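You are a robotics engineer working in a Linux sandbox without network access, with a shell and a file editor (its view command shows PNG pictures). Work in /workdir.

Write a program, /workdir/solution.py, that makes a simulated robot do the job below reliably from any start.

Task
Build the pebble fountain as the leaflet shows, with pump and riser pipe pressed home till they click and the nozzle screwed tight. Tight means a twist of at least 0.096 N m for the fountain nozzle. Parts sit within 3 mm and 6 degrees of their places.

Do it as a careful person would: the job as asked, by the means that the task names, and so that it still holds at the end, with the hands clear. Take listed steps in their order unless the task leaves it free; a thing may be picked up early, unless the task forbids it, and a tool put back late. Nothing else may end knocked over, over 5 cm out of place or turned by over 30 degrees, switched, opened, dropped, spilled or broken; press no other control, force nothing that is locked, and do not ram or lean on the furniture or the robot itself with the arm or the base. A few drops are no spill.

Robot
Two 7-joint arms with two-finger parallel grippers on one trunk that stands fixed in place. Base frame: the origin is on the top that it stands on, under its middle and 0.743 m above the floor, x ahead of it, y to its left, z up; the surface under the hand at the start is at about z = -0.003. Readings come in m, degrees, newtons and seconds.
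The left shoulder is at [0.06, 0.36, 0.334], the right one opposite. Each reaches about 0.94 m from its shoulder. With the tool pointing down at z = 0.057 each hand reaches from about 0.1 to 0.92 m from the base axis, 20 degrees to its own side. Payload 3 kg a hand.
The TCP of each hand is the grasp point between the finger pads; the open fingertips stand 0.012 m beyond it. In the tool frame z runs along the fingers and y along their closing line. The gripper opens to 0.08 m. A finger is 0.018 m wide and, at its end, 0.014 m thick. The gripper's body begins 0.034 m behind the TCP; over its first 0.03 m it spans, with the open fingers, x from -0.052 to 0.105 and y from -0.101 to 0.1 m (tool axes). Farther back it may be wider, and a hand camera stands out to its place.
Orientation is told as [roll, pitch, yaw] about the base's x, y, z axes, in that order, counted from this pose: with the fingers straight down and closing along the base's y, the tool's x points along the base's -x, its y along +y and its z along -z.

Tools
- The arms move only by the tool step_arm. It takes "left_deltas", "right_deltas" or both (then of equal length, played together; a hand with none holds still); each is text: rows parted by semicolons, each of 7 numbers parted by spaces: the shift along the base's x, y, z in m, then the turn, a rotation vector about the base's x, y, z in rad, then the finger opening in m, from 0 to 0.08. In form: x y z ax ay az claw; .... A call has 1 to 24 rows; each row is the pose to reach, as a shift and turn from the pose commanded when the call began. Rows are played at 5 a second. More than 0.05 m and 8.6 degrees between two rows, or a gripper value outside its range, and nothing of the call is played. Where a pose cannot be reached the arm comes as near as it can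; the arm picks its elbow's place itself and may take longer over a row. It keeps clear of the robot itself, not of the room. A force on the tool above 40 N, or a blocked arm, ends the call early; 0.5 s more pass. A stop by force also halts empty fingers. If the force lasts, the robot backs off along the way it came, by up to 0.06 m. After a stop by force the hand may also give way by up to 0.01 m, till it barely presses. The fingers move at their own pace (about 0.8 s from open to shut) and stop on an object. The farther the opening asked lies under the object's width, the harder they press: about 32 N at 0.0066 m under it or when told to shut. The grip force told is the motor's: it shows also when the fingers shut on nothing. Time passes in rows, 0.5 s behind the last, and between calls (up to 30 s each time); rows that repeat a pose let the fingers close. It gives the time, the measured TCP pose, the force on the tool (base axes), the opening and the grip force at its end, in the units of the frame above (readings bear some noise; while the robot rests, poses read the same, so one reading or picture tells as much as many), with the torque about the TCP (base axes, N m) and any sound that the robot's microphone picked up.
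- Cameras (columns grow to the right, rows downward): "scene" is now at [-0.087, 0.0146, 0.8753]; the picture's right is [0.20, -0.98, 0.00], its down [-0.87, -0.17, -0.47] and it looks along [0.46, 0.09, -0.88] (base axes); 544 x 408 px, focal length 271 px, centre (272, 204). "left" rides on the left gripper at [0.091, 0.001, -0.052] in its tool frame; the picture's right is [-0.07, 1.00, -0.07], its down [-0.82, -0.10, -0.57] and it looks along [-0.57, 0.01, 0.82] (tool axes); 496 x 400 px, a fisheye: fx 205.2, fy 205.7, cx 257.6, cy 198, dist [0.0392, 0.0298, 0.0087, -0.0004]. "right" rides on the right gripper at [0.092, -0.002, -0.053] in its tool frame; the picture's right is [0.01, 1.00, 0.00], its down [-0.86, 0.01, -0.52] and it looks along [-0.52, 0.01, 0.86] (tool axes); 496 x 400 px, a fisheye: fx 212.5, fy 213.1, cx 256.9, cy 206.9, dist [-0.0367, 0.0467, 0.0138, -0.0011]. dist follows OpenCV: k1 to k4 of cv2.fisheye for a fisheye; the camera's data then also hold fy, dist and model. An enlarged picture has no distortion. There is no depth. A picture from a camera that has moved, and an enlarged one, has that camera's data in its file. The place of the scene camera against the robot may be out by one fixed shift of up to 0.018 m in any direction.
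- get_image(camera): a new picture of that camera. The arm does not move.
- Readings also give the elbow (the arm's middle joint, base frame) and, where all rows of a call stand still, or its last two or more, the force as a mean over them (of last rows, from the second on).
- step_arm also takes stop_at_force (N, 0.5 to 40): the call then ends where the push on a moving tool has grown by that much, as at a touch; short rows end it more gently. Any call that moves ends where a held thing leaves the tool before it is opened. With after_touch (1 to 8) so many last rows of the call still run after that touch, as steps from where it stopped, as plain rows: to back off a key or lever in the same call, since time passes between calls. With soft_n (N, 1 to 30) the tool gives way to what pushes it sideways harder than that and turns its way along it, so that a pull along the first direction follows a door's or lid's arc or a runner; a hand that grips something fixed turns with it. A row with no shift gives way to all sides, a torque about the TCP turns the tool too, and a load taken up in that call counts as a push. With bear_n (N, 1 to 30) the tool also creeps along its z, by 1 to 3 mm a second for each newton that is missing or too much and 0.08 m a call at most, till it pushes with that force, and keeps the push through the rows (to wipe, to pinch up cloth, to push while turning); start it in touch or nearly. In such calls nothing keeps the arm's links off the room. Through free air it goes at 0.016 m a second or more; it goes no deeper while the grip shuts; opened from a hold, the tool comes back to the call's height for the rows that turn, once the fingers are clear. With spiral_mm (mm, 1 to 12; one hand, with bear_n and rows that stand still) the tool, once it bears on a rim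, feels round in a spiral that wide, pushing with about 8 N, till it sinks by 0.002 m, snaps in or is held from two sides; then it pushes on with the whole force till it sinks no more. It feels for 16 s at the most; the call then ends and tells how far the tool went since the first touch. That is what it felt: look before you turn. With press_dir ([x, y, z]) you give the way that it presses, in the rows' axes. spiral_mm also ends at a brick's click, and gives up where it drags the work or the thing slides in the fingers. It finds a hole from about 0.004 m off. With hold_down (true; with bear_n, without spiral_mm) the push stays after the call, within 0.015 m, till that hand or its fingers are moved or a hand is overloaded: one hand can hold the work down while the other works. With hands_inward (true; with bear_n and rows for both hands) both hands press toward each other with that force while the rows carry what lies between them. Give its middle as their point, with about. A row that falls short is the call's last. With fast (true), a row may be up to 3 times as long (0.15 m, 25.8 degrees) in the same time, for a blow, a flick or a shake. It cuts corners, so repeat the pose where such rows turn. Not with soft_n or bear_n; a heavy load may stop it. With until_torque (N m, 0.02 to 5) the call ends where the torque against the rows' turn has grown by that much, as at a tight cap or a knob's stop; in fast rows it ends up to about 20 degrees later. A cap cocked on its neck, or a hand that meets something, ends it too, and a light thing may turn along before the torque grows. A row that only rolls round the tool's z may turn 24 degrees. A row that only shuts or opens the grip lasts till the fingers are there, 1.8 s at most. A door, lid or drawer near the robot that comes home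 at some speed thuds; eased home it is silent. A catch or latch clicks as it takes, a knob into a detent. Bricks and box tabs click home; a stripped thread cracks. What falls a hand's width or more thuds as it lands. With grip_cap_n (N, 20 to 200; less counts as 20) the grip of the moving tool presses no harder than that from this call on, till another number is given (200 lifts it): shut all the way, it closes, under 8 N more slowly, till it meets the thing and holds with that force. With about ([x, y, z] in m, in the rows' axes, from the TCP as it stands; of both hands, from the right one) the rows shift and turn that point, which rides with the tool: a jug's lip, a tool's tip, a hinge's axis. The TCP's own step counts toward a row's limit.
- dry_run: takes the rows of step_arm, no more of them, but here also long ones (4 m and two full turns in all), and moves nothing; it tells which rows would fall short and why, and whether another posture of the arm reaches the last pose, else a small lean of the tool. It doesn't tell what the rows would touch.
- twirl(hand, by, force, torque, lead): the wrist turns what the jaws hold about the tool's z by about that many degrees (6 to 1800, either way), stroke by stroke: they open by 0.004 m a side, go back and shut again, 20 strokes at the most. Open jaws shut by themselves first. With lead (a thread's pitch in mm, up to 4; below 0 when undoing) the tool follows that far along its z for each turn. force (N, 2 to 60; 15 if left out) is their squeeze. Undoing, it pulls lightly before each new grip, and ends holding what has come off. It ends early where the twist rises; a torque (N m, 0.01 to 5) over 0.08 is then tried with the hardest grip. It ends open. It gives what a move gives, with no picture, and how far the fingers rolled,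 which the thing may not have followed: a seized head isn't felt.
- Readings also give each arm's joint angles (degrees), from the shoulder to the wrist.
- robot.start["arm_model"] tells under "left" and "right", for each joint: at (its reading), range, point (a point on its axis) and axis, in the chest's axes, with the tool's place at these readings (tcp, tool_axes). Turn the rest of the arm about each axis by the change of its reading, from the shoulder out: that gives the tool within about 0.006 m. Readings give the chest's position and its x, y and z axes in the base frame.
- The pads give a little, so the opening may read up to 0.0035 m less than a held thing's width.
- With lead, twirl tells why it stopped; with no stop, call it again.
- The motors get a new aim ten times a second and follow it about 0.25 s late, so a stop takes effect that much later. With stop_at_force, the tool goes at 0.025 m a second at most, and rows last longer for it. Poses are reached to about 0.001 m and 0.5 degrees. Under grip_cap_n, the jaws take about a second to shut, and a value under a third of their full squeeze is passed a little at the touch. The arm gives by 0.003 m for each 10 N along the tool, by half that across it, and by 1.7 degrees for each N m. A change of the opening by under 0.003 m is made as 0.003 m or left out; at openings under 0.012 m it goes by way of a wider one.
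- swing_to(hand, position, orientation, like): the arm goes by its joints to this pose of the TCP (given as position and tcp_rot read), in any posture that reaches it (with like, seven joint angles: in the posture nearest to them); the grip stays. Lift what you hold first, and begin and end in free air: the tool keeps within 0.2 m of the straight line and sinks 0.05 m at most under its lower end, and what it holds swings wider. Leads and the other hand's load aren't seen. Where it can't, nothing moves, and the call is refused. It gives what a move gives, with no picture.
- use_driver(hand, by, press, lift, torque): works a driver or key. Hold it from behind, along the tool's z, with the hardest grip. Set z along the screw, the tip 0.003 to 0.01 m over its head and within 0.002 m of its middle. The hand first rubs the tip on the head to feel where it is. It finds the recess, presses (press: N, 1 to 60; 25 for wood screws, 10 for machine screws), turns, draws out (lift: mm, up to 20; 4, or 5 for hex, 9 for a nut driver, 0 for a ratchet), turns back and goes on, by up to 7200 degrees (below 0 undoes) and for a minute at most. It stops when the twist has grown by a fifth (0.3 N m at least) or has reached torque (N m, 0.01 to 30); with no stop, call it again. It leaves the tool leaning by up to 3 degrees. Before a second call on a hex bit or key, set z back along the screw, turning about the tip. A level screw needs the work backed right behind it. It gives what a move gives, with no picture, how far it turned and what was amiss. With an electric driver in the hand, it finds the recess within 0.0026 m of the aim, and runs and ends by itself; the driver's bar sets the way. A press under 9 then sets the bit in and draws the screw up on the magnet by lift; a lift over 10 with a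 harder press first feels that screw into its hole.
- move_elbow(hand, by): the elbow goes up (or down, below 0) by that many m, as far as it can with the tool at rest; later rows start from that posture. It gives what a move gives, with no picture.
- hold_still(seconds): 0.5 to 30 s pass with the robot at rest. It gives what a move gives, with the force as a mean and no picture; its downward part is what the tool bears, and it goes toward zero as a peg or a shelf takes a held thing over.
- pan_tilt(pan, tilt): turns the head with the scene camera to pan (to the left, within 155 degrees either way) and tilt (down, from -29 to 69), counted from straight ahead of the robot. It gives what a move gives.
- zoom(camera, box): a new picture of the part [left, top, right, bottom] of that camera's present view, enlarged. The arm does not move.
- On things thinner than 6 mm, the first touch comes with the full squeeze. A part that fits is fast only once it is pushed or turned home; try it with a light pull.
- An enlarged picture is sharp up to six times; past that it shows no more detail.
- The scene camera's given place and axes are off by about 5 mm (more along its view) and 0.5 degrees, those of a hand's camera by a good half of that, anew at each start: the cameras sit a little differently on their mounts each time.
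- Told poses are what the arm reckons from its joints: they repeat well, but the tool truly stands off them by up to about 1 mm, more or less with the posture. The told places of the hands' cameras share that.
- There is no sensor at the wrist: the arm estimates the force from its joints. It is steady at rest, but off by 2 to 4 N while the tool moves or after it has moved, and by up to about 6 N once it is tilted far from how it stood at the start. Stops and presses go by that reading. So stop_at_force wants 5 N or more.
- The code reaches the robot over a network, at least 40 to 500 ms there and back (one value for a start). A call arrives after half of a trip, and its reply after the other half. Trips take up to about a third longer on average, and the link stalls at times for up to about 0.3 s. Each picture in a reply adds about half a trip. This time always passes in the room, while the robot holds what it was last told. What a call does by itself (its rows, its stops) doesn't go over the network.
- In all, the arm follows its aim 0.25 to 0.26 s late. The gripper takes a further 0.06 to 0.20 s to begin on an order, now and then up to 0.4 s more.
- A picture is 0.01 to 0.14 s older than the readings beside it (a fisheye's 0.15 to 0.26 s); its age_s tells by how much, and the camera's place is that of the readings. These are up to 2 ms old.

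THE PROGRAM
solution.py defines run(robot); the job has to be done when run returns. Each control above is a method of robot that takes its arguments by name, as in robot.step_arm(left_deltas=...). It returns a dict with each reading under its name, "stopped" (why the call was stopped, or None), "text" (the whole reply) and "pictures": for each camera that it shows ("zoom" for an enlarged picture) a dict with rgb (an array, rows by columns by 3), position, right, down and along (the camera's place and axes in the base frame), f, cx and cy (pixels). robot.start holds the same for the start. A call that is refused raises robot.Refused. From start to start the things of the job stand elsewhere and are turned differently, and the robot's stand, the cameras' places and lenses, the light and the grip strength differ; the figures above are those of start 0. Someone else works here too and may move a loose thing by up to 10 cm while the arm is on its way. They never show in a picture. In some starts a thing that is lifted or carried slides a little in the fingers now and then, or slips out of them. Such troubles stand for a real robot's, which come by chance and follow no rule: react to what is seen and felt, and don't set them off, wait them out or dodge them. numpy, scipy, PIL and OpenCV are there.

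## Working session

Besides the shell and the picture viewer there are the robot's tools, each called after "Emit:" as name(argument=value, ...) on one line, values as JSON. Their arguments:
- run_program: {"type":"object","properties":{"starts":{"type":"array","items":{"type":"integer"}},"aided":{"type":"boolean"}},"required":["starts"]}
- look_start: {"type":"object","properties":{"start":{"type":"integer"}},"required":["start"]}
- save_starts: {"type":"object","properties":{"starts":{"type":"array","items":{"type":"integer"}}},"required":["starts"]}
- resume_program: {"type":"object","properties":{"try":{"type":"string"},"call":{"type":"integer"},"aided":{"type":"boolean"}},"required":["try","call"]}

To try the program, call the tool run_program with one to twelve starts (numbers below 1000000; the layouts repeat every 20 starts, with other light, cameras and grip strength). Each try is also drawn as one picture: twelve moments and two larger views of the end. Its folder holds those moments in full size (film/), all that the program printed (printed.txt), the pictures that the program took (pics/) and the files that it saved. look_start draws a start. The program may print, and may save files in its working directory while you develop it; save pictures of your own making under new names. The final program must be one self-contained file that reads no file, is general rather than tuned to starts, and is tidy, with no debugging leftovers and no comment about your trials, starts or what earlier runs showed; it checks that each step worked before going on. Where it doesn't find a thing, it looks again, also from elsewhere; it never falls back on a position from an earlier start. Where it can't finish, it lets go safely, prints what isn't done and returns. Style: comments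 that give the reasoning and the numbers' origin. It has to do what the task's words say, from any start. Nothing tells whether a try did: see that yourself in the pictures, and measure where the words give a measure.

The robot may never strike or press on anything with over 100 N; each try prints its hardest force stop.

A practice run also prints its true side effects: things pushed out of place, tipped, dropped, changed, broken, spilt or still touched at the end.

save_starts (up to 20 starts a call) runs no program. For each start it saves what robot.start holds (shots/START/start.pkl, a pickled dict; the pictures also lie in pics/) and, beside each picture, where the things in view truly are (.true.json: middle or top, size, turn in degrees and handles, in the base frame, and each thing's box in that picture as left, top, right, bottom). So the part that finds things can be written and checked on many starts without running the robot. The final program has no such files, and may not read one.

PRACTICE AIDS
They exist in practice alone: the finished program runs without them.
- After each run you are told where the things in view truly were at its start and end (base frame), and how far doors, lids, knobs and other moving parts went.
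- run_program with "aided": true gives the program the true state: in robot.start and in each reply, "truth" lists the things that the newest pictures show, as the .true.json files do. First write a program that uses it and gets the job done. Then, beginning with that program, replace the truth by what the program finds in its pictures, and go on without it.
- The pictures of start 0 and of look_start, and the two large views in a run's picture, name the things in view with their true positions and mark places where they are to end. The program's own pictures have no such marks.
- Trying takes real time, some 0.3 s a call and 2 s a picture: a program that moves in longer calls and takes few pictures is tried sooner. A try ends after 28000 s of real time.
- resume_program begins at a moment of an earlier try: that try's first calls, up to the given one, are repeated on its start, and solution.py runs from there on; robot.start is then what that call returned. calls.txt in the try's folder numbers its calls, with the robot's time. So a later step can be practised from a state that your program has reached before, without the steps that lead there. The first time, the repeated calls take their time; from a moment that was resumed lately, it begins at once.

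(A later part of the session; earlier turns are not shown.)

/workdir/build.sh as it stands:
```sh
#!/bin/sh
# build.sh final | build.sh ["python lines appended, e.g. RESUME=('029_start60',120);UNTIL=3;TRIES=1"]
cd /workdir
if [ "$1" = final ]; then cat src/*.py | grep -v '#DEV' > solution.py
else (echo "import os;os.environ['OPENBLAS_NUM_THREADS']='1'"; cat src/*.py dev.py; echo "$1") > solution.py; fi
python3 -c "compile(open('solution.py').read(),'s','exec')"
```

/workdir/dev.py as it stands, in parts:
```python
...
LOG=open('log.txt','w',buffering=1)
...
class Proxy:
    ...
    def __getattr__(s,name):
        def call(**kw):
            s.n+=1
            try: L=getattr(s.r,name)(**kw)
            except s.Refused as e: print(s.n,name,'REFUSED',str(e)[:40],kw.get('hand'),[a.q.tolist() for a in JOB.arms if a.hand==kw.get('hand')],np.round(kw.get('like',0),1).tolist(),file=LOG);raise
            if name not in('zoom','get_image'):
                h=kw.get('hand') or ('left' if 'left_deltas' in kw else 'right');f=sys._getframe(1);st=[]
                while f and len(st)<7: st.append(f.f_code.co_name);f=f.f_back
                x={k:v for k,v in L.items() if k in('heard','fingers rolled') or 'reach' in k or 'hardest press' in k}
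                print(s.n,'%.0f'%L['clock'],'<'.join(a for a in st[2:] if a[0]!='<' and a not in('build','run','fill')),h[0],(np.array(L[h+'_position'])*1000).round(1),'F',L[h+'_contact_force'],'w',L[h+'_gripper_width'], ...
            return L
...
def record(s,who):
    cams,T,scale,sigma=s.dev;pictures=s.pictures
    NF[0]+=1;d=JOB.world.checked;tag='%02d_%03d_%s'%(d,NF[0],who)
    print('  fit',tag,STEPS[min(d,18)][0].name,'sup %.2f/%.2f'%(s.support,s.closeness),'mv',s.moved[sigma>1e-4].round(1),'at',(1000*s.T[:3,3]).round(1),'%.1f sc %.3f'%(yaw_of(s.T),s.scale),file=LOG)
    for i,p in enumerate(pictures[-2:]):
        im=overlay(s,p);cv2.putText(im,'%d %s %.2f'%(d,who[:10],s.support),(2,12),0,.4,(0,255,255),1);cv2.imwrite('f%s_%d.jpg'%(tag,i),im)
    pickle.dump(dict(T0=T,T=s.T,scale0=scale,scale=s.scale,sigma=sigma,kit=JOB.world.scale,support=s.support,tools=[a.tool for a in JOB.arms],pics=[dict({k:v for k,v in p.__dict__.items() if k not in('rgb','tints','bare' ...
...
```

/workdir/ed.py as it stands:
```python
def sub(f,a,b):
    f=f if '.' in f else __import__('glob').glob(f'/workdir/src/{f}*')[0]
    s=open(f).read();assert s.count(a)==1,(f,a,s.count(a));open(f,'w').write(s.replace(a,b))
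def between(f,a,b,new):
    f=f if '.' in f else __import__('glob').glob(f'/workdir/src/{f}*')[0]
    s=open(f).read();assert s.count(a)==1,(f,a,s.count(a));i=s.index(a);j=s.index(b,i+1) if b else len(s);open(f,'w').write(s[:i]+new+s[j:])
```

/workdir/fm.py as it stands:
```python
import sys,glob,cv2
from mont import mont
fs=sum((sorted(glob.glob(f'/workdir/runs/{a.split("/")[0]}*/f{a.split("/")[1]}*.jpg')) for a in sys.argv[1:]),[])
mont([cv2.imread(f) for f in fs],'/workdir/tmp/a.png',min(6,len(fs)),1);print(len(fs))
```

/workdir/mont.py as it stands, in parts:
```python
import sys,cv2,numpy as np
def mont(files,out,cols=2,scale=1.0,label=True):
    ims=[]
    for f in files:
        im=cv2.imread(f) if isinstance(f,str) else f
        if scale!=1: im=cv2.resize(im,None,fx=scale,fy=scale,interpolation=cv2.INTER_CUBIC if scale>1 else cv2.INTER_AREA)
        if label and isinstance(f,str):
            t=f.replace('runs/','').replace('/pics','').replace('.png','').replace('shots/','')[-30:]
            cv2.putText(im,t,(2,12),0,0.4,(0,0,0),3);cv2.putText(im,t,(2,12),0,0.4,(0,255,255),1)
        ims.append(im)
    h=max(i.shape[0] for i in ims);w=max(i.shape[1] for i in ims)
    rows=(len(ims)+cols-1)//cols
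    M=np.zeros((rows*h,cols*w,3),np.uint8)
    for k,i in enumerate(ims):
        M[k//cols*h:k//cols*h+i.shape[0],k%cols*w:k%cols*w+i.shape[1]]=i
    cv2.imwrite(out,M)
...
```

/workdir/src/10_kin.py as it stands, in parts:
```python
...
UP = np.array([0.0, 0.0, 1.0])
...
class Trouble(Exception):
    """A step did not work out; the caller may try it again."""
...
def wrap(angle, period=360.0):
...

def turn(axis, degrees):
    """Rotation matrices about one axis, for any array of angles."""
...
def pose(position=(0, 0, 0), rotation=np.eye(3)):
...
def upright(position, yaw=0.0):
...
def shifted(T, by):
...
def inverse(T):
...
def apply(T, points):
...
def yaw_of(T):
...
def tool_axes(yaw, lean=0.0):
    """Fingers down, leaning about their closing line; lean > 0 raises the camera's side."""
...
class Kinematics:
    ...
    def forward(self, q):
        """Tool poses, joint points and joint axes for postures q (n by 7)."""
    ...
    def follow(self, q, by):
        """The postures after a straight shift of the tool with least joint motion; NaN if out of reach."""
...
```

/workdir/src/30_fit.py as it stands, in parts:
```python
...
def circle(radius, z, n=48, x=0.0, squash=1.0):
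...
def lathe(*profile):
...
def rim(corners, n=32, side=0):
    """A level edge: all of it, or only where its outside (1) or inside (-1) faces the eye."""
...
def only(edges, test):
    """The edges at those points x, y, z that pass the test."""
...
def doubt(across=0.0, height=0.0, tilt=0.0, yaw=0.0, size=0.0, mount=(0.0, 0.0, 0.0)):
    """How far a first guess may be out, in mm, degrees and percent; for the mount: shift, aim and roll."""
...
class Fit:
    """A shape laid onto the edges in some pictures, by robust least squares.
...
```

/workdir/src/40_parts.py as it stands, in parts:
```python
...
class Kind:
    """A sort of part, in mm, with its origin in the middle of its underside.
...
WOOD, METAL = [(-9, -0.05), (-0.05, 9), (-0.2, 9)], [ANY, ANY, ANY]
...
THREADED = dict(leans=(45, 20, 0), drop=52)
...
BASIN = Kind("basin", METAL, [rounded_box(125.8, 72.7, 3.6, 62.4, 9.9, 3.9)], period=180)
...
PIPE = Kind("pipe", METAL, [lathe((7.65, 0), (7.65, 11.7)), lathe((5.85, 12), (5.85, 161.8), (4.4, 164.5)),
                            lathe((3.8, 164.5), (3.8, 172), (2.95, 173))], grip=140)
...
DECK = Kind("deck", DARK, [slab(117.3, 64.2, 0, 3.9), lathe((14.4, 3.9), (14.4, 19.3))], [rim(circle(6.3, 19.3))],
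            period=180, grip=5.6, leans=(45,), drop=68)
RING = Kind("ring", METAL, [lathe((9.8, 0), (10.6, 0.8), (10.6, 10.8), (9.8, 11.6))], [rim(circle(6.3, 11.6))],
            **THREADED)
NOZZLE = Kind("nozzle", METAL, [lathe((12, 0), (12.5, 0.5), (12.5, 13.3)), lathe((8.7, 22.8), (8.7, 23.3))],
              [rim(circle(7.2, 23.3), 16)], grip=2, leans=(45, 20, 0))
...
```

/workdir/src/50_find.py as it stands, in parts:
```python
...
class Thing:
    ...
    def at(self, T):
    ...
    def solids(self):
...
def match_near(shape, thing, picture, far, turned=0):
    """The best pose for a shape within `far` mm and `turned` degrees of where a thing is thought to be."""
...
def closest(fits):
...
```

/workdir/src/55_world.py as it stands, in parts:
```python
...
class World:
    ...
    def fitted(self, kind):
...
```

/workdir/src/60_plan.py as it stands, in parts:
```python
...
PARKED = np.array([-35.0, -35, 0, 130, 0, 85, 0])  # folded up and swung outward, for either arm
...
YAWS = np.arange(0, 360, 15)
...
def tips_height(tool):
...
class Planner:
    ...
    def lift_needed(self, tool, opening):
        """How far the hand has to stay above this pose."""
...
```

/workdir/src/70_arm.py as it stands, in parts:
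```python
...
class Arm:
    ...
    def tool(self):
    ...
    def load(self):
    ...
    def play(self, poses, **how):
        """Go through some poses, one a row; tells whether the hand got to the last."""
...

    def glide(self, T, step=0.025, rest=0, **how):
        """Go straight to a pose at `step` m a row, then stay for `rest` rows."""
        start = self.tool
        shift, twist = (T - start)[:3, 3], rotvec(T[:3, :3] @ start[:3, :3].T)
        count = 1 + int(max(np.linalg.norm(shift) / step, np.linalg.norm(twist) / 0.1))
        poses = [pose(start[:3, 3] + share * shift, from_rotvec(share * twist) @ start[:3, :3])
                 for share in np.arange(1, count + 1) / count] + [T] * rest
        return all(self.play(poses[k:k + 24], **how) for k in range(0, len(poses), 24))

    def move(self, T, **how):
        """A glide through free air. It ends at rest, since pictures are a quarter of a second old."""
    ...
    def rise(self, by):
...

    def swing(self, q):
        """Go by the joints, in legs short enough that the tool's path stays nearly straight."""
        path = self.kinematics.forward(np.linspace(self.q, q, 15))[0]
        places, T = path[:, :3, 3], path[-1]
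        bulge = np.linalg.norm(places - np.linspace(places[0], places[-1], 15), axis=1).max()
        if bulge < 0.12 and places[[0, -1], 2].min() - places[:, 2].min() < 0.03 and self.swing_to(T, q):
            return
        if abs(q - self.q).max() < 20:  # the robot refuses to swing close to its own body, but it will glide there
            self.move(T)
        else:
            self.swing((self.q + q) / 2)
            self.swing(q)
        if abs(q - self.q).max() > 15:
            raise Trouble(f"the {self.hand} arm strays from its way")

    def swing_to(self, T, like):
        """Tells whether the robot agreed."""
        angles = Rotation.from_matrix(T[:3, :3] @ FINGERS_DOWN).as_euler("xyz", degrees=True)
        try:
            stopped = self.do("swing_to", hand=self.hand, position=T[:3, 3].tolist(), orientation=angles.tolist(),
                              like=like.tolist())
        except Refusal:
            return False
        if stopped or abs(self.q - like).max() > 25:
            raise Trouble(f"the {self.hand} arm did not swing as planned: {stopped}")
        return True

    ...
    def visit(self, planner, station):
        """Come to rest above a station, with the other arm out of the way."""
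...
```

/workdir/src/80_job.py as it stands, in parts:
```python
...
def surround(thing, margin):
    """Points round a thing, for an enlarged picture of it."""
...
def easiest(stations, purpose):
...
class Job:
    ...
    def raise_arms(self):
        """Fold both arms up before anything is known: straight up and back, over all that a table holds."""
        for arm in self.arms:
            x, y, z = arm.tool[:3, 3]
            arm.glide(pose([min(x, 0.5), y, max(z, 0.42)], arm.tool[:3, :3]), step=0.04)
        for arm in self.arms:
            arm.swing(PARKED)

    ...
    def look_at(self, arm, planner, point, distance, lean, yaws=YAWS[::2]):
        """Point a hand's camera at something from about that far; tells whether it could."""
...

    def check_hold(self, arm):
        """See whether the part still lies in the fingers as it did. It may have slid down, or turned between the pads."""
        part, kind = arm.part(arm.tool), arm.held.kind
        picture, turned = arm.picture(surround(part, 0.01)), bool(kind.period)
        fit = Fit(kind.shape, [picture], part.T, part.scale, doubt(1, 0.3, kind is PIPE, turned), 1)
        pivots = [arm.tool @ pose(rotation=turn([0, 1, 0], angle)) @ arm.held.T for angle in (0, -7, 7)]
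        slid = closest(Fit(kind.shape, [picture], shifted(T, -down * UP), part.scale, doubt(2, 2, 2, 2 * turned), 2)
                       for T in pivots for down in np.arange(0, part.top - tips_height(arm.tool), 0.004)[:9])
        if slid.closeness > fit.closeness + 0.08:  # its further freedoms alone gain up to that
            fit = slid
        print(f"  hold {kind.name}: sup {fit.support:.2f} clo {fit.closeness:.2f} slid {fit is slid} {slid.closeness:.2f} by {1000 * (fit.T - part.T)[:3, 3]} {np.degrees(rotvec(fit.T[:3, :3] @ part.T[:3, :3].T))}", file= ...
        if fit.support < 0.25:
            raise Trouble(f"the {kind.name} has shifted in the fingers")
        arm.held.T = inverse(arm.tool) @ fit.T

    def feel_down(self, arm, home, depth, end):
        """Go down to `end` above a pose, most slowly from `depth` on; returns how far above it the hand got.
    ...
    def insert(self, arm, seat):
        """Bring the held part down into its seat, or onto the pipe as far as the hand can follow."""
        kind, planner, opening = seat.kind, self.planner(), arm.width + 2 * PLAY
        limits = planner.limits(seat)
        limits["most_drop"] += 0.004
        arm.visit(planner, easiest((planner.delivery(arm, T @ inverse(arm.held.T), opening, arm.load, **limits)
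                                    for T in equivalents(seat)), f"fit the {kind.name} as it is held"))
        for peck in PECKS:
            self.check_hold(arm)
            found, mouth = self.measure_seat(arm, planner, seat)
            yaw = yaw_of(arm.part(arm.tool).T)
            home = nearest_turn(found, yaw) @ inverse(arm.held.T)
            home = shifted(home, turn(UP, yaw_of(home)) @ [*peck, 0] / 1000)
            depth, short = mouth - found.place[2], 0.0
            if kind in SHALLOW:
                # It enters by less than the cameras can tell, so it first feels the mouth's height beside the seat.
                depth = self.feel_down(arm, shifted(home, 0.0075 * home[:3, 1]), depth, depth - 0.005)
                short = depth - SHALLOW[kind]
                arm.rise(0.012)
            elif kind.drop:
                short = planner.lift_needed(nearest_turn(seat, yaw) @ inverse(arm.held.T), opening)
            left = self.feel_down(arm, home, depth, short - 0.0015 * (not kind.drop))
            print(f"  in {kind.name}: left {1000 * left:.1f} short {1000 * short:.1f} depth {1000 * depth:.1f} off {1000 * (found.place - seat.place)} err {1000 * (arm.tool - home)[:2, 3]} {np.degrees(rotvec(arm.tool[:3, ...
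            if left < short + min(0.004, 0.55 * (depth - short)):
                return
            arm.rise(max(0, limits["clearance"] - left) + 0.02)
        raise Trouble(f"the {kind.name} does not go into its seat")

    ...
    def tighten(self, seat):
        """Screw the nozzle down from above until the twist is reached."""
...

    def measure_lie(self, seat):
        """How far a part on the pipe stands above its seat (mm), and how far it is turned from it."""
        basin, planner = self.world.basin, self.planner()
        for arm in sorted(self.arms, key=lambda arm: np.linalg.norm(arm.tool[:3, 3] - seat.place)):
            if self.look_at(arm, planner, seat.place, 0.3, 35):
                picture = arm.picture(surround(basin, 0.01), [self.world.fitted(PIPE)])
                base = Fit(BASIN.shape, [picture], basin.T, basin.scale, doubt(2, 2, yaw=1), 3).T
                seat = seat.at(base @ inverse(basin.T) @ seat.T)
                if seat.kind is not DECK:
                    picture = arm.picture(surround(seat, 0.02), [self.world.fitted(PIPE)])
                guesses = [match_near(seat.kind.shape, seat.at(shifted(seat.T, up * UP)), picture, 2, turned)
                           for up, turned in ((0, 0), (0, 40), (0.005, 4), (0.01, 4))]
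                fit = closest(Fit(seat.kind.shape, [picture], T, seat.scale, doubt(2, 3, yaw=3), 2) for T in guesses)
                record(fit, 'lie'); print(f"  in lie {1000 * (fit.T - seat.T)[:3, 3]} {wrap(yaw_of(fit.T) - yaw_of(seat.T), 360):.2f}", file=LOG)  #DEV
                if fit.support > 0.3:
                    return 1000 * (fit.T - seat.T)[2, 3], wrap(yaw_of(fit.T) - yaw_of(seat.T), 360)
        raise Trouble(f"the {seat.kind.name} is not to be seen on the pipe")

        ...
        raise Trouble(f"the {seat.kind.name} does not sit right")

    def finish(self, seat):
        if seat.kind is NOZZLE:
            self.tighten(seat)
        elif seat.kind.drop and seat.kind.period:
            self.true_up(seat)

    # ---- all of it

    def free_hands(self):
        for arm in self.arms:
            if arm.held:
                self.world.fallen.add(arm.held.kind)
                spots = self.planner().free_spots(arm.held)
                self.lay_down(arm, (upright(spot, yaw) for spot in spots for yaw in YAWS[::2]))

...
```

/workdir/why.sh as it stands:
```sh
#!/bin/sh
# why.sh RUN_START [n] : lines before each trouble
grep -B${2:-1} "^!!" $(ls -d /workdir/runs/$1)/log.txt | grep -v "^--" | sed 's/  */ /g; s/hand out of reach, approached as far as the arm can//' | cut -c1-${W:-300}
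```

```bash
cd /workdir && cat > tmp/e.py <<'EOF'
from ed import *
sub('40','''RING = Kind("ring", METAL, [lathe((9.8, 0), (10.6, 0.8), (10.6, 10.8), (9.8, 11.6))], [rim(circle(6.3, 11.6))],
            **THREADED)
''','''RING = Kind("ring", METAL, [lathe((10.2, 0), (10.7, 0.5), (10.7, 11.1), (10.2, 11.6))],
            [rim(circle(10.25, 11.6), 48), rim(circle(6.9, 11.6))], **THREADED)
RING.shape[0] = only(RING.shape[0], lambda x, y, z: z < 10)  # the top face outshines the chamfer round it
''')
between('70','    def swing(self, q):','    def swing_to','''    def swing(self, a, b):
        """Go from one posture to another, in legs short enough that the tool's path stays nearly straight."""
        path = self.kinematics.forward(np.linspace(a, b, 15))[0]
        places, T = path[:, :3, 3], path[-1]
        bulge = np.linalg.norm(places - np.linspace(places[0], places[-1], 15), axis=1).max()
        if bulge < 0.12 and places[[0, -1], 2].min() - places[:, 2].min() < 0.03 and self.swing_to(T, b):
            return
        if abs(b - a).max() < 20:  # the robot refuses to swing close to its own body, but it will glide there
            self.move(T)
        else:
            self.swing(a, (a + b) / 2)
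            self.swing((a + b) / 2, b)

''')
sub('70','self.swing(q)\n','self.swing(self.q, q)\n')
sub('80','arm.swing(PARKED)','arm.swing(arm.q, PARKED)')
between('80','    def check_hold','        if slid.closeness','''    def check_hold(self, arm):
        """See how the part lies in the fingers now: it may have slid down, and a long one may have swung."""
        part, kind = arm.part(arm.tool), arm.held.kind
        picture, turned, long = arm.picture(surround(part, 0.01)), bool(kind.period), kind is PIPE or kind.radius > 30
        fit = Fit(kind.shape, [picture], part.T, part.scale, doubt(1, 0.3, kind is PIPE, turned), 1)
        swung = [arm.tool @ pose(rotation=turn([0, 1, 0], angle)) @ arm.held.T for angle in (-7, 7) * long]
        sigma, slides = doubt(2, 2, 2 * long, 2 * turned), np.arange(0, part.top - tips_height(arm.tool), 0.004)[:9]
        slid = closest(Fit(kind.shape, [picture], shifted(T, -down * UP), part.scale, sigma, 2)
                       for T in [part.T] + swung for down in slides)
''')
between('80','    def measure_lie','    # ---- all of it','''    def measure_turn(self, seat):
        """How far a part on the pipe is turned from its seat, seen from straight above together with the basin."""
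        basin, planner = self.world.basin, self.planner()
        for arm in sorted(self.arms, key=lambda arm: np.linalg.norm(arm.tool[:3, 3] - seat.place)):
            if self.look_at(arm, planner, seat.place, 0.3, 35):
                picture = arm.picture(surround(basin, 0.01), [self.world.fitted(PIPE)])
                base = Fit(BASIN.shape, [picture], basin.T, basin.scale, doubt(2, 2, yaw=1), 3).T
                seat = seat.at(base @ inverse(basin.T) @ seat.T)
                if seat.kind is not DECK:
                    picture = arm.picture(surround(seat, 0.02), [self.world.fitted(PIPE)])
                guesses = [match_near(seat.kind.shape, seat.at(shifted(seat.T, up * UP)), picture, 2, turned)
                           for up, turned in ((0, 0), (0, 40), (0.01, 4))]
                fit = closest(Fit(seat.kind.shape, [picture], T, seat.scale, doubt(2, 3, yaw=3), 2) for T in guesses)
                record(fit, 'lie'); print(f"  in lie {1000 * (fit.T - seat.T)[:3, 3]} {wrap(yaw_of(fit.T) - yaw_of(seat.T), 360):.2f}", file=LOG)  #DEV
                if fit.support > 0.3:
                    return wrap(yaw_of(fit.T) - yaw_of(seat.T))
        raise Trouble(f"the {seat.kind.name} is not to be seen on the pipe")

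    def touch(self, seat, askew, end):
        """Rest the shut fingers on one end of a part on the pipe; returns the arm, and how much too high the end is."""
        planner = self.planner()
        length, _, height = seat.kind.solids[0].max(0) * seat.scale / 1000
        spot = apply(seat.T @ upright([0, 0, 0], askew), [0.72 * end * length, 0, height])
        tools = (pose(spot, tool_axes(yaw, lean)) for lean in (0, -25, 45, 60) for yaw in YAWS[::2])
        tools = [shifted(T, (spot[2] - tips_height(T)) * UP) for T in tools]
        station = easiest((planner.station(arm, T, 0.04) for T in tools for arm in self.arms
                           if all(planner.lift_needed(shifted(T, by), 0) < 0.002 for by in circle(0.005, 0, 6))),
                          f"touch the {seat.kind.name}")
        station.arm.opening = 0
        station.arm.visit(planner, station)
        return station.arm, self.feel_down(station.arm, station.tool, 0.01, -0.005)

    def drag_round(self, arm, centre, angles):
        """Lead the resting fingers round the pipe, through some angles, at half a degree a row."""
        resting = inverse(pose(centre)) @ shifted(arm.tool, -0.0015 * UP)  # that adds about 4 N
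        legs = [np.linspace(a, b, 2 + int(2 * abs(b - a))) for a, b in zip([0] + angles, angles)]
        arm.follow([upright(centre, angle) @ resting for angle in np.concatenate(legs)])

    def true_up(self, seat):
        """Turn a pebble back if it has swung round on its way down the pipe."""
        for end in (1, -1, 1, -1):
            askew = self.measure_turn(seat)
            if abs(askew) < 3:
                return
            arm, _ = self.touch(seat, askew, end)
            self.drag_round(arm, seat.place, [-askew - np.sign(askew)])  # the arm gives by about a degree's worth
            arm.rise(0.04)
        raise Trouble(f"the {seat.kind.name} does not point the right way")

    def settle(self, deck):
        """The deck mostly lands on the basin's rim, 10 mm too high. Turned to and fro, it drops in."""
        ends_down = 0
        for end in (1, -1) * 4:
            askew = 0 if ends_down else self.measure_turn(deck)
            arm, high = self.touch(deck, askew, end)
            print(f"  in settle {1000 * high:.1f}", file=LOG)  #DEV
            ends_down = ends_down + 1 if high < 0.004 else 0
            if not ends_down:
                self.drag_round(arm, deck.place, [angle - askew for angle in (3, -3, 0)])
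            arm.rise(0.04)
            if ends_down == 2:
                return
        raise Trouble("the deck does not sink into the basin")

    def finish(self, seat):
        if seat.kind is NOZZLE:
            self.tighten(seat)
        elif seat.kind is DECK:
            self.settle(seat)
        elif seat.kind.period == 360:
            self.true_up(seat)

''')
sub('70','''        return all(self.play(poses[k:k + 24], **how) for k in range(0, len(poses), 24))
''','''        return self.follow(poses, **how)
''')
sub('70','''    def glide(self''','''    def follow(self, poses, **how):
        return all(self.play(poses[k:k + 24], **how) for k in range(0, len(poses), 24))

    def glide(self''')
sub('80',"off {1000 * (found.place - seat.place)} err","off {1000 * (found.place - seat.place)} {wrap(yaw_of(found.T) - yaw_of(seat.T)):.2f} err")
EOF
./py tmp/e.py; ./build.sh "TRIES=3"; cat t6.py | head -40
```

```text
exec(open('lib.py').read())
from multiprocessing import Pool
cv2.setNumThreads(1)
def one(s):
    t0=time.time()
    S,P,W=trueworld(s)
    W.find_parts(P);W.find_leaflets(P);miss=[st[0] for st in STEPS];[miss.remove(t.kind) for t in W.loose];W.loose.sort(key=lambda t:-t.quality);W.map_clutter([p for p in P if p.whole])
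    bad=[];errs=[]
    for t in S['truth'][1:]:
        d=min([1000*np.linalg.norm(f.place[:2]-t['centre'][:2]) for f in W.loose if f.kind is NAMES[t['name']]],default=999)
        if d>8: bad.append((t['name'],t['centre'],int(d)))
        else: errs.append(d)
    false=best_of(t for t in W.all if not any(t.overlaps(o) for o in W.loose+[W.basin]))
    conf=max((t.quality/o.quality,t.kind.name,o.kind.name) for t in W.all for o in W.loose if t.kind is not o.kind and t.overlaps(o))
    print(s,'%.0fs'%(time.time()-t0),'miss',[k.name for k in miss],bad,'err %.1f'%max(errs),'low',[(t.kind.name,'%.2f'%t.quality) for t in W.loose[-2:]],'false %s %.2f'%(false.kind.name,false.quality),'conf %.2f %s/%s'%conf,flush=True)
    row=[]
    for t in sorted(W.loose,key=lambda t:t.kind.name):
        u=t.pic.project(t.place);r=pixels_per_mm(t.pic,t.place)*(t.kind.radius+15)
        row.append(cv2.resize(cv2.getRectSubPix(t.pic.rgb[:,:,::-1].copy(),(int(2*r),)*2,tuple(u)),(80,80)))
    pickle.dump(dict(basin=W.basin.T,scale=W.scale,board=W.board.T,clutter=W.clutter,bare=W.bare,leaflets=[(l.T,l.scale) for l in W.leaflets],start=S['start'],loose=[(t.kind.name,t.T,t.quality) for t in W.loose]),open(f'tmp/w{s}.pkl','wb'))
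    return np.hstack(row)
with Pool(2) as p: ims=p.map(one,[int(a) for a in sys.argv[1:]] or STARTS,1)
mont(ims,'tmp/a.png',1,1)
```

Emit:
run_program(starts=[66,67,68,69,70])

```text
start 66: the program ran to its end; ended at 127 s after 91 calls; force stops 0; side effects: tf pump is still touched; picture: runs/038_start66/film.png
truly, at the start (base frame, m): fountain basin middle [0.374, 0.134, 0.021], turned -96.0 degrees; filter cartridge middle [0.243, 0.005, 0.007], turned -112.0 degrees; filter cartridge middle [0.244, 0.065, 0.007], turned -40.0 degrees; fountain deck middle [0.264, 0.456, 0.001], turned 17.0 degrees; candle cup middle [0.467, -0.162, -0.003], turned -90.0 degrees; tea light middle [0.493, -0.294, -0.001], turned 89.0 degrees; candle cup middle [0.227, -0.218, -0.003], turned -104.0 degrees; tea light middle [0.456, -0.232, -0.001], turned 121.0 degrees; grey pebble middle [0.317, -0.084, 0.0], turned -36.0 degrees; spacer ring middle [0.646, 0.506, -0.003], turned -24.0 degrees; red pebble middle [0.325, -0.207, 0.0], turned -109.0 degrees; spacer ring middle [0.679, 0.359, -0.003], turned -18.0 degrees; white pebble middle [0.12, 0.04, -0.001], turned -132.0 degrees; spacer ring middle [0.447, 0.339, 0.006], turned -121.0 degrees; black pebble middle [0.32, -0.344, -0.001], turned 148.0 degrees; spacer ring middle [0.513, 0.193, -0.003], turned 154.0 degrees
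truly, at the end (base frame, m): fountain basin middle [0.374, 0.134, 0.021], turned -96.0 degrees; filter cartridge middle [0.243, 0.005, 0.007], turned -112.0 degrees; filter cartridge middle [0.244, 0.065, 0.007], turned -40.0 degrees; fountain deck middle [0.264, 0.456, 0.001], turned 17.0 degrees; candle cup middle [0.467, -0.162, -0.003], turned -90.0 degrees; tea light middle [0.493, -0.294, -0.001], turned 89.0 degrees; candle cup middle [0.227, -0.218, -0.003], turned -104.0 degrees; tea light middle [0.456, -0.232, -0.001], turned 121.0 degrees; grey pebble middle [0.317, -0.084, 0.0], turned -36.0 degrees; spacer ring middle [0.646, 0.506, -0.003], turned -24.0 degrees; red pebble middle [0.325, -0.207, 0.0], turned -109.0 degrees; spacer ring middle [0.679, 0.359, -0.003], turned -18.0 degrees; white pebble middle [0.12, 0.04, -0.001], turned -132.0 degrees; spacer ring middle [0.447, 0.339, 0.006], turned -121.0 degrees; black pebble middle [0.32, -0.344, -0.001], turned 148.0 degrees; spacer ring middle [0.513, 0.193, -0.003], turned 154.0 degrees
ild()
    ~~~~~~~~~^^
  File "solution.py", line 2081, in build
    self.fill(seat)
    ~~~~~~~~~^^^^^^
  File "solution.py", line 2154, in fill
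    try: _fill(s,seat)
         ~~~~~^^^^^^^^
  File "solution.py", line 1953, in fill
    self.insert(arm, seat)
    ~~~~~~~~~~~^^^^^^^^^^^
  File "solution.py", line 1896, in insert
    self.check_hold(arm)
    ~~~~~~~~~~~~~~~^^^^^
  File "solution.py", line 1796, in check_hold
    swung = [arm.tool @ pose(rotation=turn([0, 1, 0], angle)) @ arm.held.T for angle in (-7, 7) * long]
                                                                                        ~~~~~~~~^~~~~~
TypeError: can't multiply sequence by non-int of type 'numpy.bool'

steps 0 calls 91 real 139 cpu 35 MB 400

start 67: the program ran to its end; ended at 209 s after 121 calls; force stops 0; side effects: tf pump is still touched; picture: runs/038_start67/film.png
truly, at the start (base frame, m): fountain basin middle [0.375, 0.102, 0.027], turned -88.0 degrees; filter cartridge middle [0.526, 0.213, 0.012], turned 159.0 degrees; filter cartridge middle [0.506, 0.118, 0.012], turned 140.0 degrees; fountain deck middle [0.347, 0.456, 0.005], turned -88.0 degrees; candle cup middle [0.405, -0.194, 0.002], turned -96.0 degrees; tea light middle [0.257, 0.036, 0.003], turned -87.0 degrees; candle cup middle [0.39, -0.315, 0.002], turned 94.0 degrees; tea light middle [0.299, -0.344, 0.003], turned 63.0 degrees; grey pebble middle [0.099, -0.174, 0.004], turned 128.0 degrees; spacer ring middle [0.579, 0.112, 0.001], turned -95.0 degrees; red pebble middle [0.26, -0.136, 0.004], turned -143.0 degrees; spacer ring middle [0.521, 0.028, 0.001], turned -33.0 degrees; white pebble middle [0.22, -0.254, 0.004], turned 45.0 degrees; spacer ring middle [0.499, 0.534, 0.001], turned -146.0 degrees; black pebble middle [0.107, -0.072, 0.004], turned 51.0 degrees; spacer ring middle [0.471, 0.493, 0.011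], turned -158.0 degrees
truly, at the end (base frame, m): fountain basin middle [0.402, 0.062, 0.027], turned -88.0 degrees; filter cartridge middle [0.526, 0.213, 0.012], turned 159.0 degrees; filter cartridge middle [0.506, 0.118, 0.012], turned 140.0 degrees; fountain deck middle [0.347, 0.456, 0.005], turned -88.0 degrees; candle cup middle [0.405, -0.194, 0.002], turned -96.0 degrees; tea light middle [0.257, 0.036, 0.003], turned -87.0 degrees; candle cup middle [0.39, -0.315, 0.002], turned 94.0 degrees; tea light middle [0.299, -0.344, 0.003], turned 63.0 degrees; grey pebble middle [0.099, -0.174, 0.004], turned 128.0 degrees; spacer ring middle [0.579, 0.112, 0.001], turned -95.0 degrees; red pebble middle [0.26, -0.136, 0.004], turned -143.0 degrees; spacer ring middle [0.521, 0.028, 0.001], turned -33.0 degrees; white pebble middle [0.22, -0.254, 0.004], turned 45.0 degrees; spacer ring middle [0.499, 0.534, 0.001], turned -146.0 degrees; black pebble middle [0.107, -0.072, 0.004], turned 51.0 degrees; spacer ring middle [0.471, 0.493, 0.011], turned -158.0 degrees
ild()
    ~~~~~~~~~^^
  File "solution.py", line 2081, in build
    self.fill(seat)
    ~~~~~~~~~^^^^^^
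  File "solution.py", line 2154, in fill
    try: _fill(s,seat)
         ~~~~~^^^^^^^^
  File "solution.py", line 1953, in fill
    self.insert(arm, seat)
    ~~~~~~~~~~~^^^^^^^^^^^
  File "solution.py", line 1896, in insert
    self.check_hold(arm)
    ~~~~~~~~~~~~~~~^^^^^
  File "solution.py", line 1796, in check_hold
    swung = [arm.tool @ pose(rotation=turn([0, 1, 0], angle)) @ arm.held.T for angle in (-7, 7) * long]
                                                                                        ~~~~~~~~^~~~~~
TypeError: can't multiply sequence by non-int of type 'numpy.bool'

steps 0 calls 121 real 217 cpu 47 MB 379

start 68: the program ran to its end; ended at 265 s after 149 calls; force stops 0; side effects: tf pump is still touched; picture: runs/038_start68/film.png
truly, at the start (base frame, m): fountain basin middle [0.41, 0.115, 0.026], turned -106.0 degrees; filter cartridge middle [0.271, -0.083, 0.011], turned 108.0 degrees; filter cartridge middle [0.187, 0.28, 0.011], turned 65.0 degrees; fountain deck middle [0.238, 0.52, 0.004], turned 81.0 degrees; candle cup middle [0.417, -0.08, 0.0], turned 173.0 degrees; tea light middle [0.405, -0.207, 0.002], turned -169.0 degrees; candle cup middle [0.497, -0.12, 0.0], turned 26.0 degrees; tea light middle [0.385, -0.326, 0.002], turned 112.0 degrees; grey pebble middle [0.286, -0.274, 0.003], turned -109.0 degrees; spacer ring middle [0.349, 0.296, 0.0], turned -160.0 degrees; red pebble middle [0.533, 0.067, 0.003], turned 38.0 degrees; spacer ring middle [0.466, 0.46, 0.01], turned -32.0 degrees; white pebble middle [0.094, 0.094, 0.002], turned 51.0 degrees; spacer ring middle [0.734, 0.317, 0.0], turned 177.0 degrees; black pebble middle [0.183, -0.246, 0.002], turned -162.0 degrees; spacer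 ring middle [0.636, 0.248, 0.0], turned -50.0 degrees
truly, at the end (base frame, m): fountain basin middle [0.41, 0.115, 0.026], turned -106.0 degrees; filter cartridge middle [0.271, -0.083, 0.011], turned 108.0 degrees; filter cartridge middle [0.187, 0.28, 0.011], turned 65.0 degrees; fountain deck middle [0.238, 0.52, 0.004], turned 81.0 degrees; candle cup middle [0.417, -0.08, 0.0], turned 173.0 degrees; tea light middle [0.405, -0.207, 0.002], turned -169.0 degrees; candle cup middle [0.497, -0.12, 0.0], turned 26.0 degrees; tea light middle [0.385, -0.326, 0.002], turned 112.0 degrees; grey pebble middle [0.286, -0.274, 0.003], turned -109.0 degrees; spacer ring middle [0.349, 0.296, 0.0], turned -160.0 degrees; red pebble middle [0.533, 0.067, 0.003], turned 38.0 degrees; spacer ring middle [0.466, 0.46, 0.01], turned -32.0 degrees; white pebble middle [0.094, 0.094, 0.002], turned 51.0 degrees; spacer ring middle [0.734, 0.317, 0.0], turned 177.0 degrees; black pebble middle [0.183, -0.246, 0.002], turned -162.0 degrees; spacer ring middle [0.636, 0.248, 0.0], turned -50.0 degrees
the fingers did not close on the pump
ild()
    ~~~~~~~~~^^
  File "solution.py", line 2081, in build
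    self.fill(seat)
    ~~~~~~~~~^^^^^^
  File "solution.py", line 2154, in fill
    try: _fill(s,seat)
         ~~~~~^^^^^^^^
  File "solution.py", line 1953, in fill
    self.insert(arm, seat)
    ~~~~~~~~~~~^^^^^^^^^^^
  File "solution.py", line 1896, in insert
    self.check_hold(arm)
    ~~~~~~~~~~~~~~~^^^^^
  File "solution.py", line 1796, in check_hold
    swung = [arm.tool @ pose(rotation=turn([0, 1, 0], angle)) @ arm.held.T for angle in (-7, 7) * long]
                                                                                        ~~~~~~~~^~~~~~
TypeError: can't multiply sequence by non-int of type 'numpy.bool'

steps 0 calls 149 real 258 cpu 71 MB 431

start 69: the program ran to its end; ended at 153 s after 101 calls; force stops 0; side effects: tf pump is still touched; picture: runs/038_start69/film.png
truly, at the start (base frame, m): fountain basin middle [0.406, 0.021, 0.022], turned -105.0 degrees; filter cartridge middle [0.106, 0.16, 0.008], turned 121.0 degrees; filter cartridge middle [0.36, -0.15, 0.008], turned 174.0 degrees; fountain deck middle [0.325, 0.361, 0.001], turned 100.0 degrees; candle cup middle [0.422, -0.19, -0.002], turned 154.0 degrees; tea light middle [0.249, -0.446, -0.001], turned -108.0 degrees; candle cup middle [0.503, -0.344, -0.002], turned -28.0 degrees; tea light middle [0.449, -0.273, -0.001], turned 76.0 degrees; grey pebble middle [0.383, -0.381, 0.0], turned 89.0 degrees; spacer ring middle [0.649, 0.107, -0.003], turned -14.0 degrees; red pebble middle [0.099, -0.122, 0.0], turned 120.0 degrees; spacer ring middle [0.722, 0.259, -0.003], turned 169.0 degrees; white pebble middle [0.514, -0.171, 0.0], turned -119.0 degrees; spacer ring middle [0.538, 0.114, -0.003], turned -40.0 degrees; black pebble middle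 [0.24, -0.307, 0.0], turned 84.0 degrees; spacer ring middle [0.365, 0.203, -0.003], turned 64.0 degrees
truly, at the end (base frame, m): fountain basin middle [0.406, 0.021, 0.022], turned -105.0 degrees; filter cartridge middle [0.106, 0.16, 0.008], turned 121.0 degrees; filter cartridge middle [0.36, -0.15, 0.008], turned 174.0 degrees; fountain deck middle [0.325, 0.361, 0.001], turned 100.0 degrees; candle cup middle [0.422, -0.19, -0.002], turned 154.0 degrees; tea light middle [0.249, -0.446, -0.001], turned -108.0 degrees; candle cup middle [0.503, -0.344, -0.002], turned -28.0 degrees; tea light middle [0.449, -0.273, -0.001], turned 76.0 degrees; grey pebble middle [0.383, -0.381, 0.0], turned 89.0 degrees; red pebble middle [0.099, -0.122, 0.0], turned 120.0 degrees; white pebble middle [0.514, -0.171, 0.0], turned -119.0 degrees; spacer ring middle [0.538, 0.114, -0.003], turned -40.0 degrees; black pebble middle [0.24, -0.307, 0.0], turned 84.0 degrees; spacer ring middle [0.365, 0.203, -0.003], turned 64.0 degrees; yellow pebble middle [0.219, -0.181, -0.001], turned 124.0 degrees; fountain pump middle [0.405, 0.021, 0.124], turned -105.0 degrees
ild()
    ~~~~~~~~~^^
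  File "solution.py", line 2081, in build
    self.fill(seat)
    ~~~~~~~~~^^^^^^
  File "solution.py", line 2154, in fill
    try: _fill(s,seat)
         ~~~~~^^^^^^^^
  File "solution.py", line 1953, in fill
    self.insert(arm, seat)
    ~~~~~~~~~~~^^^^^^^^^^^
  File "solution.py", line 1896, in insert
    self.check_hold(arm)
    ~~~~~~~~~~~~~~~^^^^^
  File "solution.py", line 1796, in check_hold
    swung = [arm.tool @ pose(rotation=turn([0, 1, 0], angle)) @ arm.held.T for angle in (-7, 7) * long]
                                                                                        ~~~~~~~~^~~~~~
TypeError: can't multiply sequence by non-int of type 'numpy.bool'

steps 0 calls 101 real 167 cpu 41 MB 397

start 70: the program ran to its end; ended at 145 s after 91 calls; force stops 0; side effects: tf pump is still touched; picture: runs/038_start70/film.png
truly, at the start (base frame, m): fountain basin middle [0.336, 0.132, 0.03], turned -81.0 degrees; filter cartridge middle [0.123, 0.173, 0.016], turned 19.0 degrees; filter cartridge middle [0.16, 0.128, 0.016], turned -107.0 degrees; fountain deck middle [0.225, 0.415, 0.009], turned 100.0 degrees; candle cup middle [0.215, 0.013, 0.006], turned 102.0 degrees; tea light middle [0.367, -0.055, 0.007], turned -116.0 degrees; candle cup middle [0.202, -0.366, 0.006], turned -124.0 degrees; tea light middle [0.42, -0.127, 0.007], turned -107.0 degrees; grey pebble middle [0.279, -0.126, 0.008], turned -67.0 degrees; spacer ring middle [0.522, 0.305, 0.005], turned -61.0 degrees; red pebble middle [0.521, -0.16, 0.008], turned 25.0 degrees; spacer ring middle [0.538, 0.466, 0.005], turned -64.0 degrees; white pebble middle [0.502, 0.106, 0.008], turned 152.0 degrees; spacer ring middle [0.526, 0.248, 0.005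], turned -88.0 degrees; black pebble middle [0.369, -0.221, 0.008], turned 16.0 degrees; spacer ring middle [0.47, 0.268, 0.005], turned 87.0 degrees
truly, at the end (base frame, m): fountain basin middle [0.336, 0.132, 0.03], turned -81.0 degrees; filter cartridge middle [0.123, 0.173, 0.016], turned 19.0 degrees; filter cartridge middle [0.16, 0.128, 0.016], turned -107.0 degrees; fountain deck middle [0.225, 0.415, 0.009], turned 100.0 degrees; candle cup middle [0.215, 0.013, 0.006], turned 102.0 degrees; tea light middle [0.367, -0.055, 0.007], turned -116.0 degrees; candle cup middle [0.202, -0.366, 0.006], turned -124.0 degrees; tea light middle [0.42, -0.127, 0.007], turned -107.0 degrees; grey pebble middle [0.279, -0.126, 0.008], turned -67.0 degrees; red pebble middle [0.521, -0.16, 0.008], turned 25.0 degrees; white pebble middle [0.502, 0.106, 0.008], turned 152.0 degrees; black pebble middle [0.369, -0.221, 0.008], turned 16.0 degrees; yellow pebble middle [0.463, -0.039, 0.007], turned 39.0 degrees; fountain pump middle [0.335, 0.133, 0.129], turned 99.0 degrees; riser pipe middle [0.377, 0.536, 0.093], turned 95.0 degrees; fountain parts board middle [0.362, 0.44, 0.009], turned -85.0 degrees
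ild()
    ~~~~~~~~~^^
  File "solution.py", line 2081, in build
    self.fill(seat)
    ~~~~~~~~~^^^^^^
  File "solution.py", line 2154, in fill
    try: _fill(s,seat)
         ~~~~~^^^^^^^^
  File "solution.py", line 1953, in fill
    self.insert(arm, seat)
    ~~~~~~~~~~~^^^^^^^^^^^
  File "solution.py", line 1896, in insert
    self.check_hold(arm)
    ~~~~~~~~~~~~~~~^^^^^
  File "solution.py", line 1796, in check_hold
    swung = [arm.tool @ pose(rotation=turn([0, 1, 0], angle)) @ arm.held.T for angle in (-7, 7) * long]
                                                                                        ~~~~~~~~^~~~~~
TypeError: can't multiply sequence by non-int of type 'numpy.bool'

steps 0 calls 91 real 164 cpu 38 MB 392
```

```bash
cd /workdir && ./why.sh '038*68' 8 | cut -c1-150; awk '/^== step/{s=1} s' runs/038_start67/log.txt | sed 's/  */ /g; s/play<glide<//; s/F \[.*\] w/w/' | cut -c1-110 | head -40; ./py fm.py '038*68/00*exam' '038*68/00*take'
```

```text
93 156 play<follow<glide<move r [210.6 62.8 109.9] F [0.8, 0.1, -0.9] w 0.08 
95 158 play<follow<glide<move r [210.4 62.7 110.2] F [1.0, -0.2, -0.6] w 0.08 
 fit 00_003_examine0 pump sup 0.86/0.54 mv [-1. 0.5 -0.7 0.2] at [209.4 62.1 -6.8] 74.7 sc 1.022
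97 160 play<follow<glide<move r [209.5 61.7 110.4] F [0.7, -0.1, 0.0] w 0.051 
98 162 play<follow<glide<move r [208.8 62.5 57.1] F [1.2, 0.6, -0.7] w 0.051 
99 166 play<follow<glide<take r [210. 62.1 20.6] F [1.1, 0.7, -1.9] w 0.051 
100 168 play<jaws<take r [210.2 62. 20.6] F [0.7, 0.5, -1.0] w 0.0 
101 171 play<jaws<take r [210.1 62. 20.6] F [0.7, 0.5, -1.1] w 0.0516 
!! the fingers did not close on the pump
== step 0 pump call 78 cpu 40 loose 19
79 135 swing_to<swing<swing<travel<visit l [511.3 135.1 254. ] w 0.08 
80 138 swing_to<swing<swing<travel<visit l [186. 227.3 114.1] w 0.08 
81 139 play<follow<glide<move l [188.2 226.5 112.6] w 0.08 
83 141 play<follow<glide<move l [187.1 227.5 113.7] w 0.08 
 fit 00_003_examine0 pump sup 0.90/0.70 mv [-0.2 -0.7 0.5 -0.1] at [185.7 227. -3.7] 169.3 sc 1.023
85 144 play<follow<glide<move l [185.6 226.5 113.7] w 0.052 
86 146 play<follow<glide<move l [185.1 226.2 61.3] w 0.052 
87 149 play<follow<glide<take l [185.7 226.6 23. ] w 0.052 
88 152 play<jaws<take l [185.7 226.6 23.1] w 0.0432 
 fit 00_004_take pump sup 0.90/0.70 mv [-0.2 -0. -0.1 0.1 -0. ] at [185.5 227. -4.3] 169.4 sc 1.023
90 154 play<follow<glide<move l [185.9 226. 63.4] w 0.0432 
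91 161 play<follow<glide<withdraw l [185.2 226.2 142.7] w 0.0432 
92 swing_to REFUSED it found no way there; nothing moved left [[-60.8, 7.1, 123.9, 161.3, 157.4, -32.5, -16.8]
93 163 swing_to<swing<swing<swing<travel l [391.2 149.5 163.8] w 0.0432 
94 swing_to REFUSED it found no way there; nothing moved left [[-48.6, 14.2, 96.1, 150.7, 111.4, -19.7, -6.5]]
95 165 swing_to<swing<swing<swing<swing l [480.9 132.6 180.8] w 0.0432 
96 166 swing_to<swing<swing<swing<swing l [555.1 133.3 187.8] w 0.0432 
97 169 swing_to<swing<swing<travel<visit l [679.8 340.5 73. ] w 0.0432 
98 171 play<follow<glide<move l [679.7 338.9 73.6] w 0.0432 
99 172 play<follow<glide<move l [679.2 339.8 67.8] w 0.0432 
100 174 play<follow<glide<move l [680.2 339.7 67.6] w 0.0432 
101 176 play<follow<glide<feel_down l [679.3 340.1 39.8] w 0.0432 
102 177 play<follow<glide<feel_down l [679.5 339. 32.3] w 0.0432 
103 179 play<follow<glide<feel_down l [680.4 339.7 23.4] w 0.0432 
104 181 play<follow<glide<feel_down l [680.4 339. 23.2] w 0.0432 STOP stopped in row 2 (left hand): the force 
105 183 play<jaws<let_go<lay_down l [680.5 340.2 22.8] w 0.0512 
106 185 play<follow<glide<move l [680.6 339.7 73.2] w 0.0512 
107 187 swing_to<swing<travel<visit l [681.1 339.6 112.6] w 0.0512 
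108 188 play<follow<glide<move l [680.9 338.8 111.2] w 0.08 
110 190 play<follow<glide<move l [679.8 339. 112.5] w 0.08 
 fit 00_005_examine0 pump sup 0.99/0.70 mv [ 0.8 0.8 -0.5 0. ] at [681.5 340. -4.7] 92.7 sc 1.023
112 192 play<follow<glide<move l [681.9 340.4 112.5] w 0.052 
113 194 play<follow<glide<move l [681.4 340.3 59.2] w 0.052 
114 198 play<follow<glide<take l [681.4 340. 22.5] w 0.052 
115 200 play<jaws<take l [681.5 339.9 22.7] w 0.0432 
 fit 00_006_take pump sup 0.92/0.65 mv [0.1 0.4 0.1 0.1 0. ] at [681.6 340.4 -4.1] 92.8 sc 1.024
117 202 play<follow<glide<move l [681.5 339.8 62.4] w 0.0432 
118 204 swing_to<swing<travel<visit<insert l [681.2 339.9 162.7] w 0.0432 
119 206 swing_to<swing<travel<visit<insert l [402.7 62.5 136.4] w 0.0432 
3
```

```bash
cd /workdir && grep -h "calibrate \|  mount" runs/038*/log.txt runs/037*67/log.txt| grep -v swing | sed 's/  */ /g' | cut -c1-190 | grep fit; cat > tmp/q.py <<'EOF'
exec(open('lib.py').read())
for f in sorted(glob.glob('runs/03[78]*')):
    D=pickle.load(open(sorted(glob.glob(f+'/s*.pkl'))[0],'rb'));print(f,1000*D['world']['mounts']['scene'][:3,3],D['one']['basin'][1][:3,3]*1000)
EOF
./py tmp/q.py; sed -i 's/ and a not in(.build.,.run.,.fill.)/ and a not in("build","run","fill","play","follow","glide","swing","finish")/; s/len(st)<7/len(st)<9/' dev.py; grep -c '"follow"' dev.py
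```

```text
 fit 00_001_calibrate pump sup 0.94/0.73 mv [-0. 0.1 0.5 0.1 -0.2 -0.6 -0.5 0.2 -0.2 0.2] at [372.6 133.6 -7.9] -95.2 sc 0.957
 fit 00_002_calibrate pump sup 0.90/0.64 mv [-0. -0. 0.3 0.1 -0.1 -0.2 -0.4 0.1 -0.2 0. ] at [373.7 134.1 -7.7] -95.3 sc 0.961
 fit 00_001_calibrate pump sup 0.95/0.68 mv [ 0.1 -0.2 0.4 -0.1 0. -0.5 0.4 -0.1 0.2 0.1] at [375.5 101.6 -3.8] -88.3 sc 1.023
 fit 00_002_calibrate pump sup 0.75/0.57 mv [ 0.1 -0. 0.6 -0.1 -0.2 -0.3 0.1 0.3 0.1 0.1] at [375.2 101.5 -4.6] -88.2 sc 1.024
 fit 00_001_calibrate pump sup 0.95/0.73 mv [ 0.1 0.1 0.3 -0.1 0. -0.3 0.3 -0.2 0.1 0.1] at [409.3 114.6 -6.3] -105.4 sc 1.023
 fit 00_002_calibrate pump sup 0.95/0.74 mv [-0.1 0.1 0.1 0. -0. -0.1 0.1 0. -0. -0. ] at [409. 114.6 -5.9] -105.6 sc 1.021
 fit 00_001_calibrate pump sup 0.95/0.67 mv [-0.2 -0. 0.9 -0.2 0. -0.6 0.8 -0.8 0.3 -0.1] at [404.7 21.9 -5.9] -105.6 sc 0.993
 fit 00_002_calibrate pump sup 0.96/0.72 mv [ 0.1 0.2 0.2 -0.1 0.1 -0.1 0.2 -0.3 0.1 -0. ] at [405.1 21. -8.3] -105.4 sc 0.998
 fit 00_001_calibrate pump sup 0.94/0.72 mv [ 0.5 -0.2 0.6 0.1 -0.3 -0.1 0.1 0.4 -0.1 0.1] at [335.5 131.5 0.4] -81.2 sc 0.961
 fit 00_002_calibrate pump sup 0.93/0.68 mv [ 0. -0. 0.2 0.1 -0.1 -0.2 -0.2 0.3 -0.1 0.1] at [335.8 131.7 0.9] -81.1 sc 0.959
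 fit 00_001_calibrate pump sup 0.96/0.70 mv [ 0.1 -0.1 0.5 -0.2 -0.1 -0.3 0.5 0.1 0.2 0.1] at [375.5 101.7 -3.6] -88.4 sc 1.021
 fit 00_002_calibrate pump sup 0.94/0.70 mv [ 0. 0. 0.5 0. -0.3 -0.1 -0.1 0.3 -0.1 -0. ] at [375.3 101.6 -4.1] -88.3 sc 1.021
runs/037_start66 [ 3.22 -3.79 22.2 ] [373.26 133.84  -8.11]
runs/037_start67 [ 8.43 -0.81 17.86] [375.38 101.65  -3.82]
runs/037_start68 [-2.21  6.09  0.96] [409.18 114.57  -5.78]
runs/037_start69 [ -8.16 -14.06   3.89] [405.01  21.44  -7.97]
runs/038_start66 [ 2.91 -3.44 22.99] [373.17 133.84  -7.82]
runs/038_start67 [ 9.12 -0.55 15.8 ] [401.94  62.49  -4.2 ]
runs/038_start68 [-2.26  6.65 -1.39] [409.18 114.61  -6.11]
runs/038_start69 [ -8.09 -14.4    4.84] [404.92  21.46  -7.06]
runs/038_start70 [-5.06 -8.58 10.08] [335.68 131.63   0.65]
1
```

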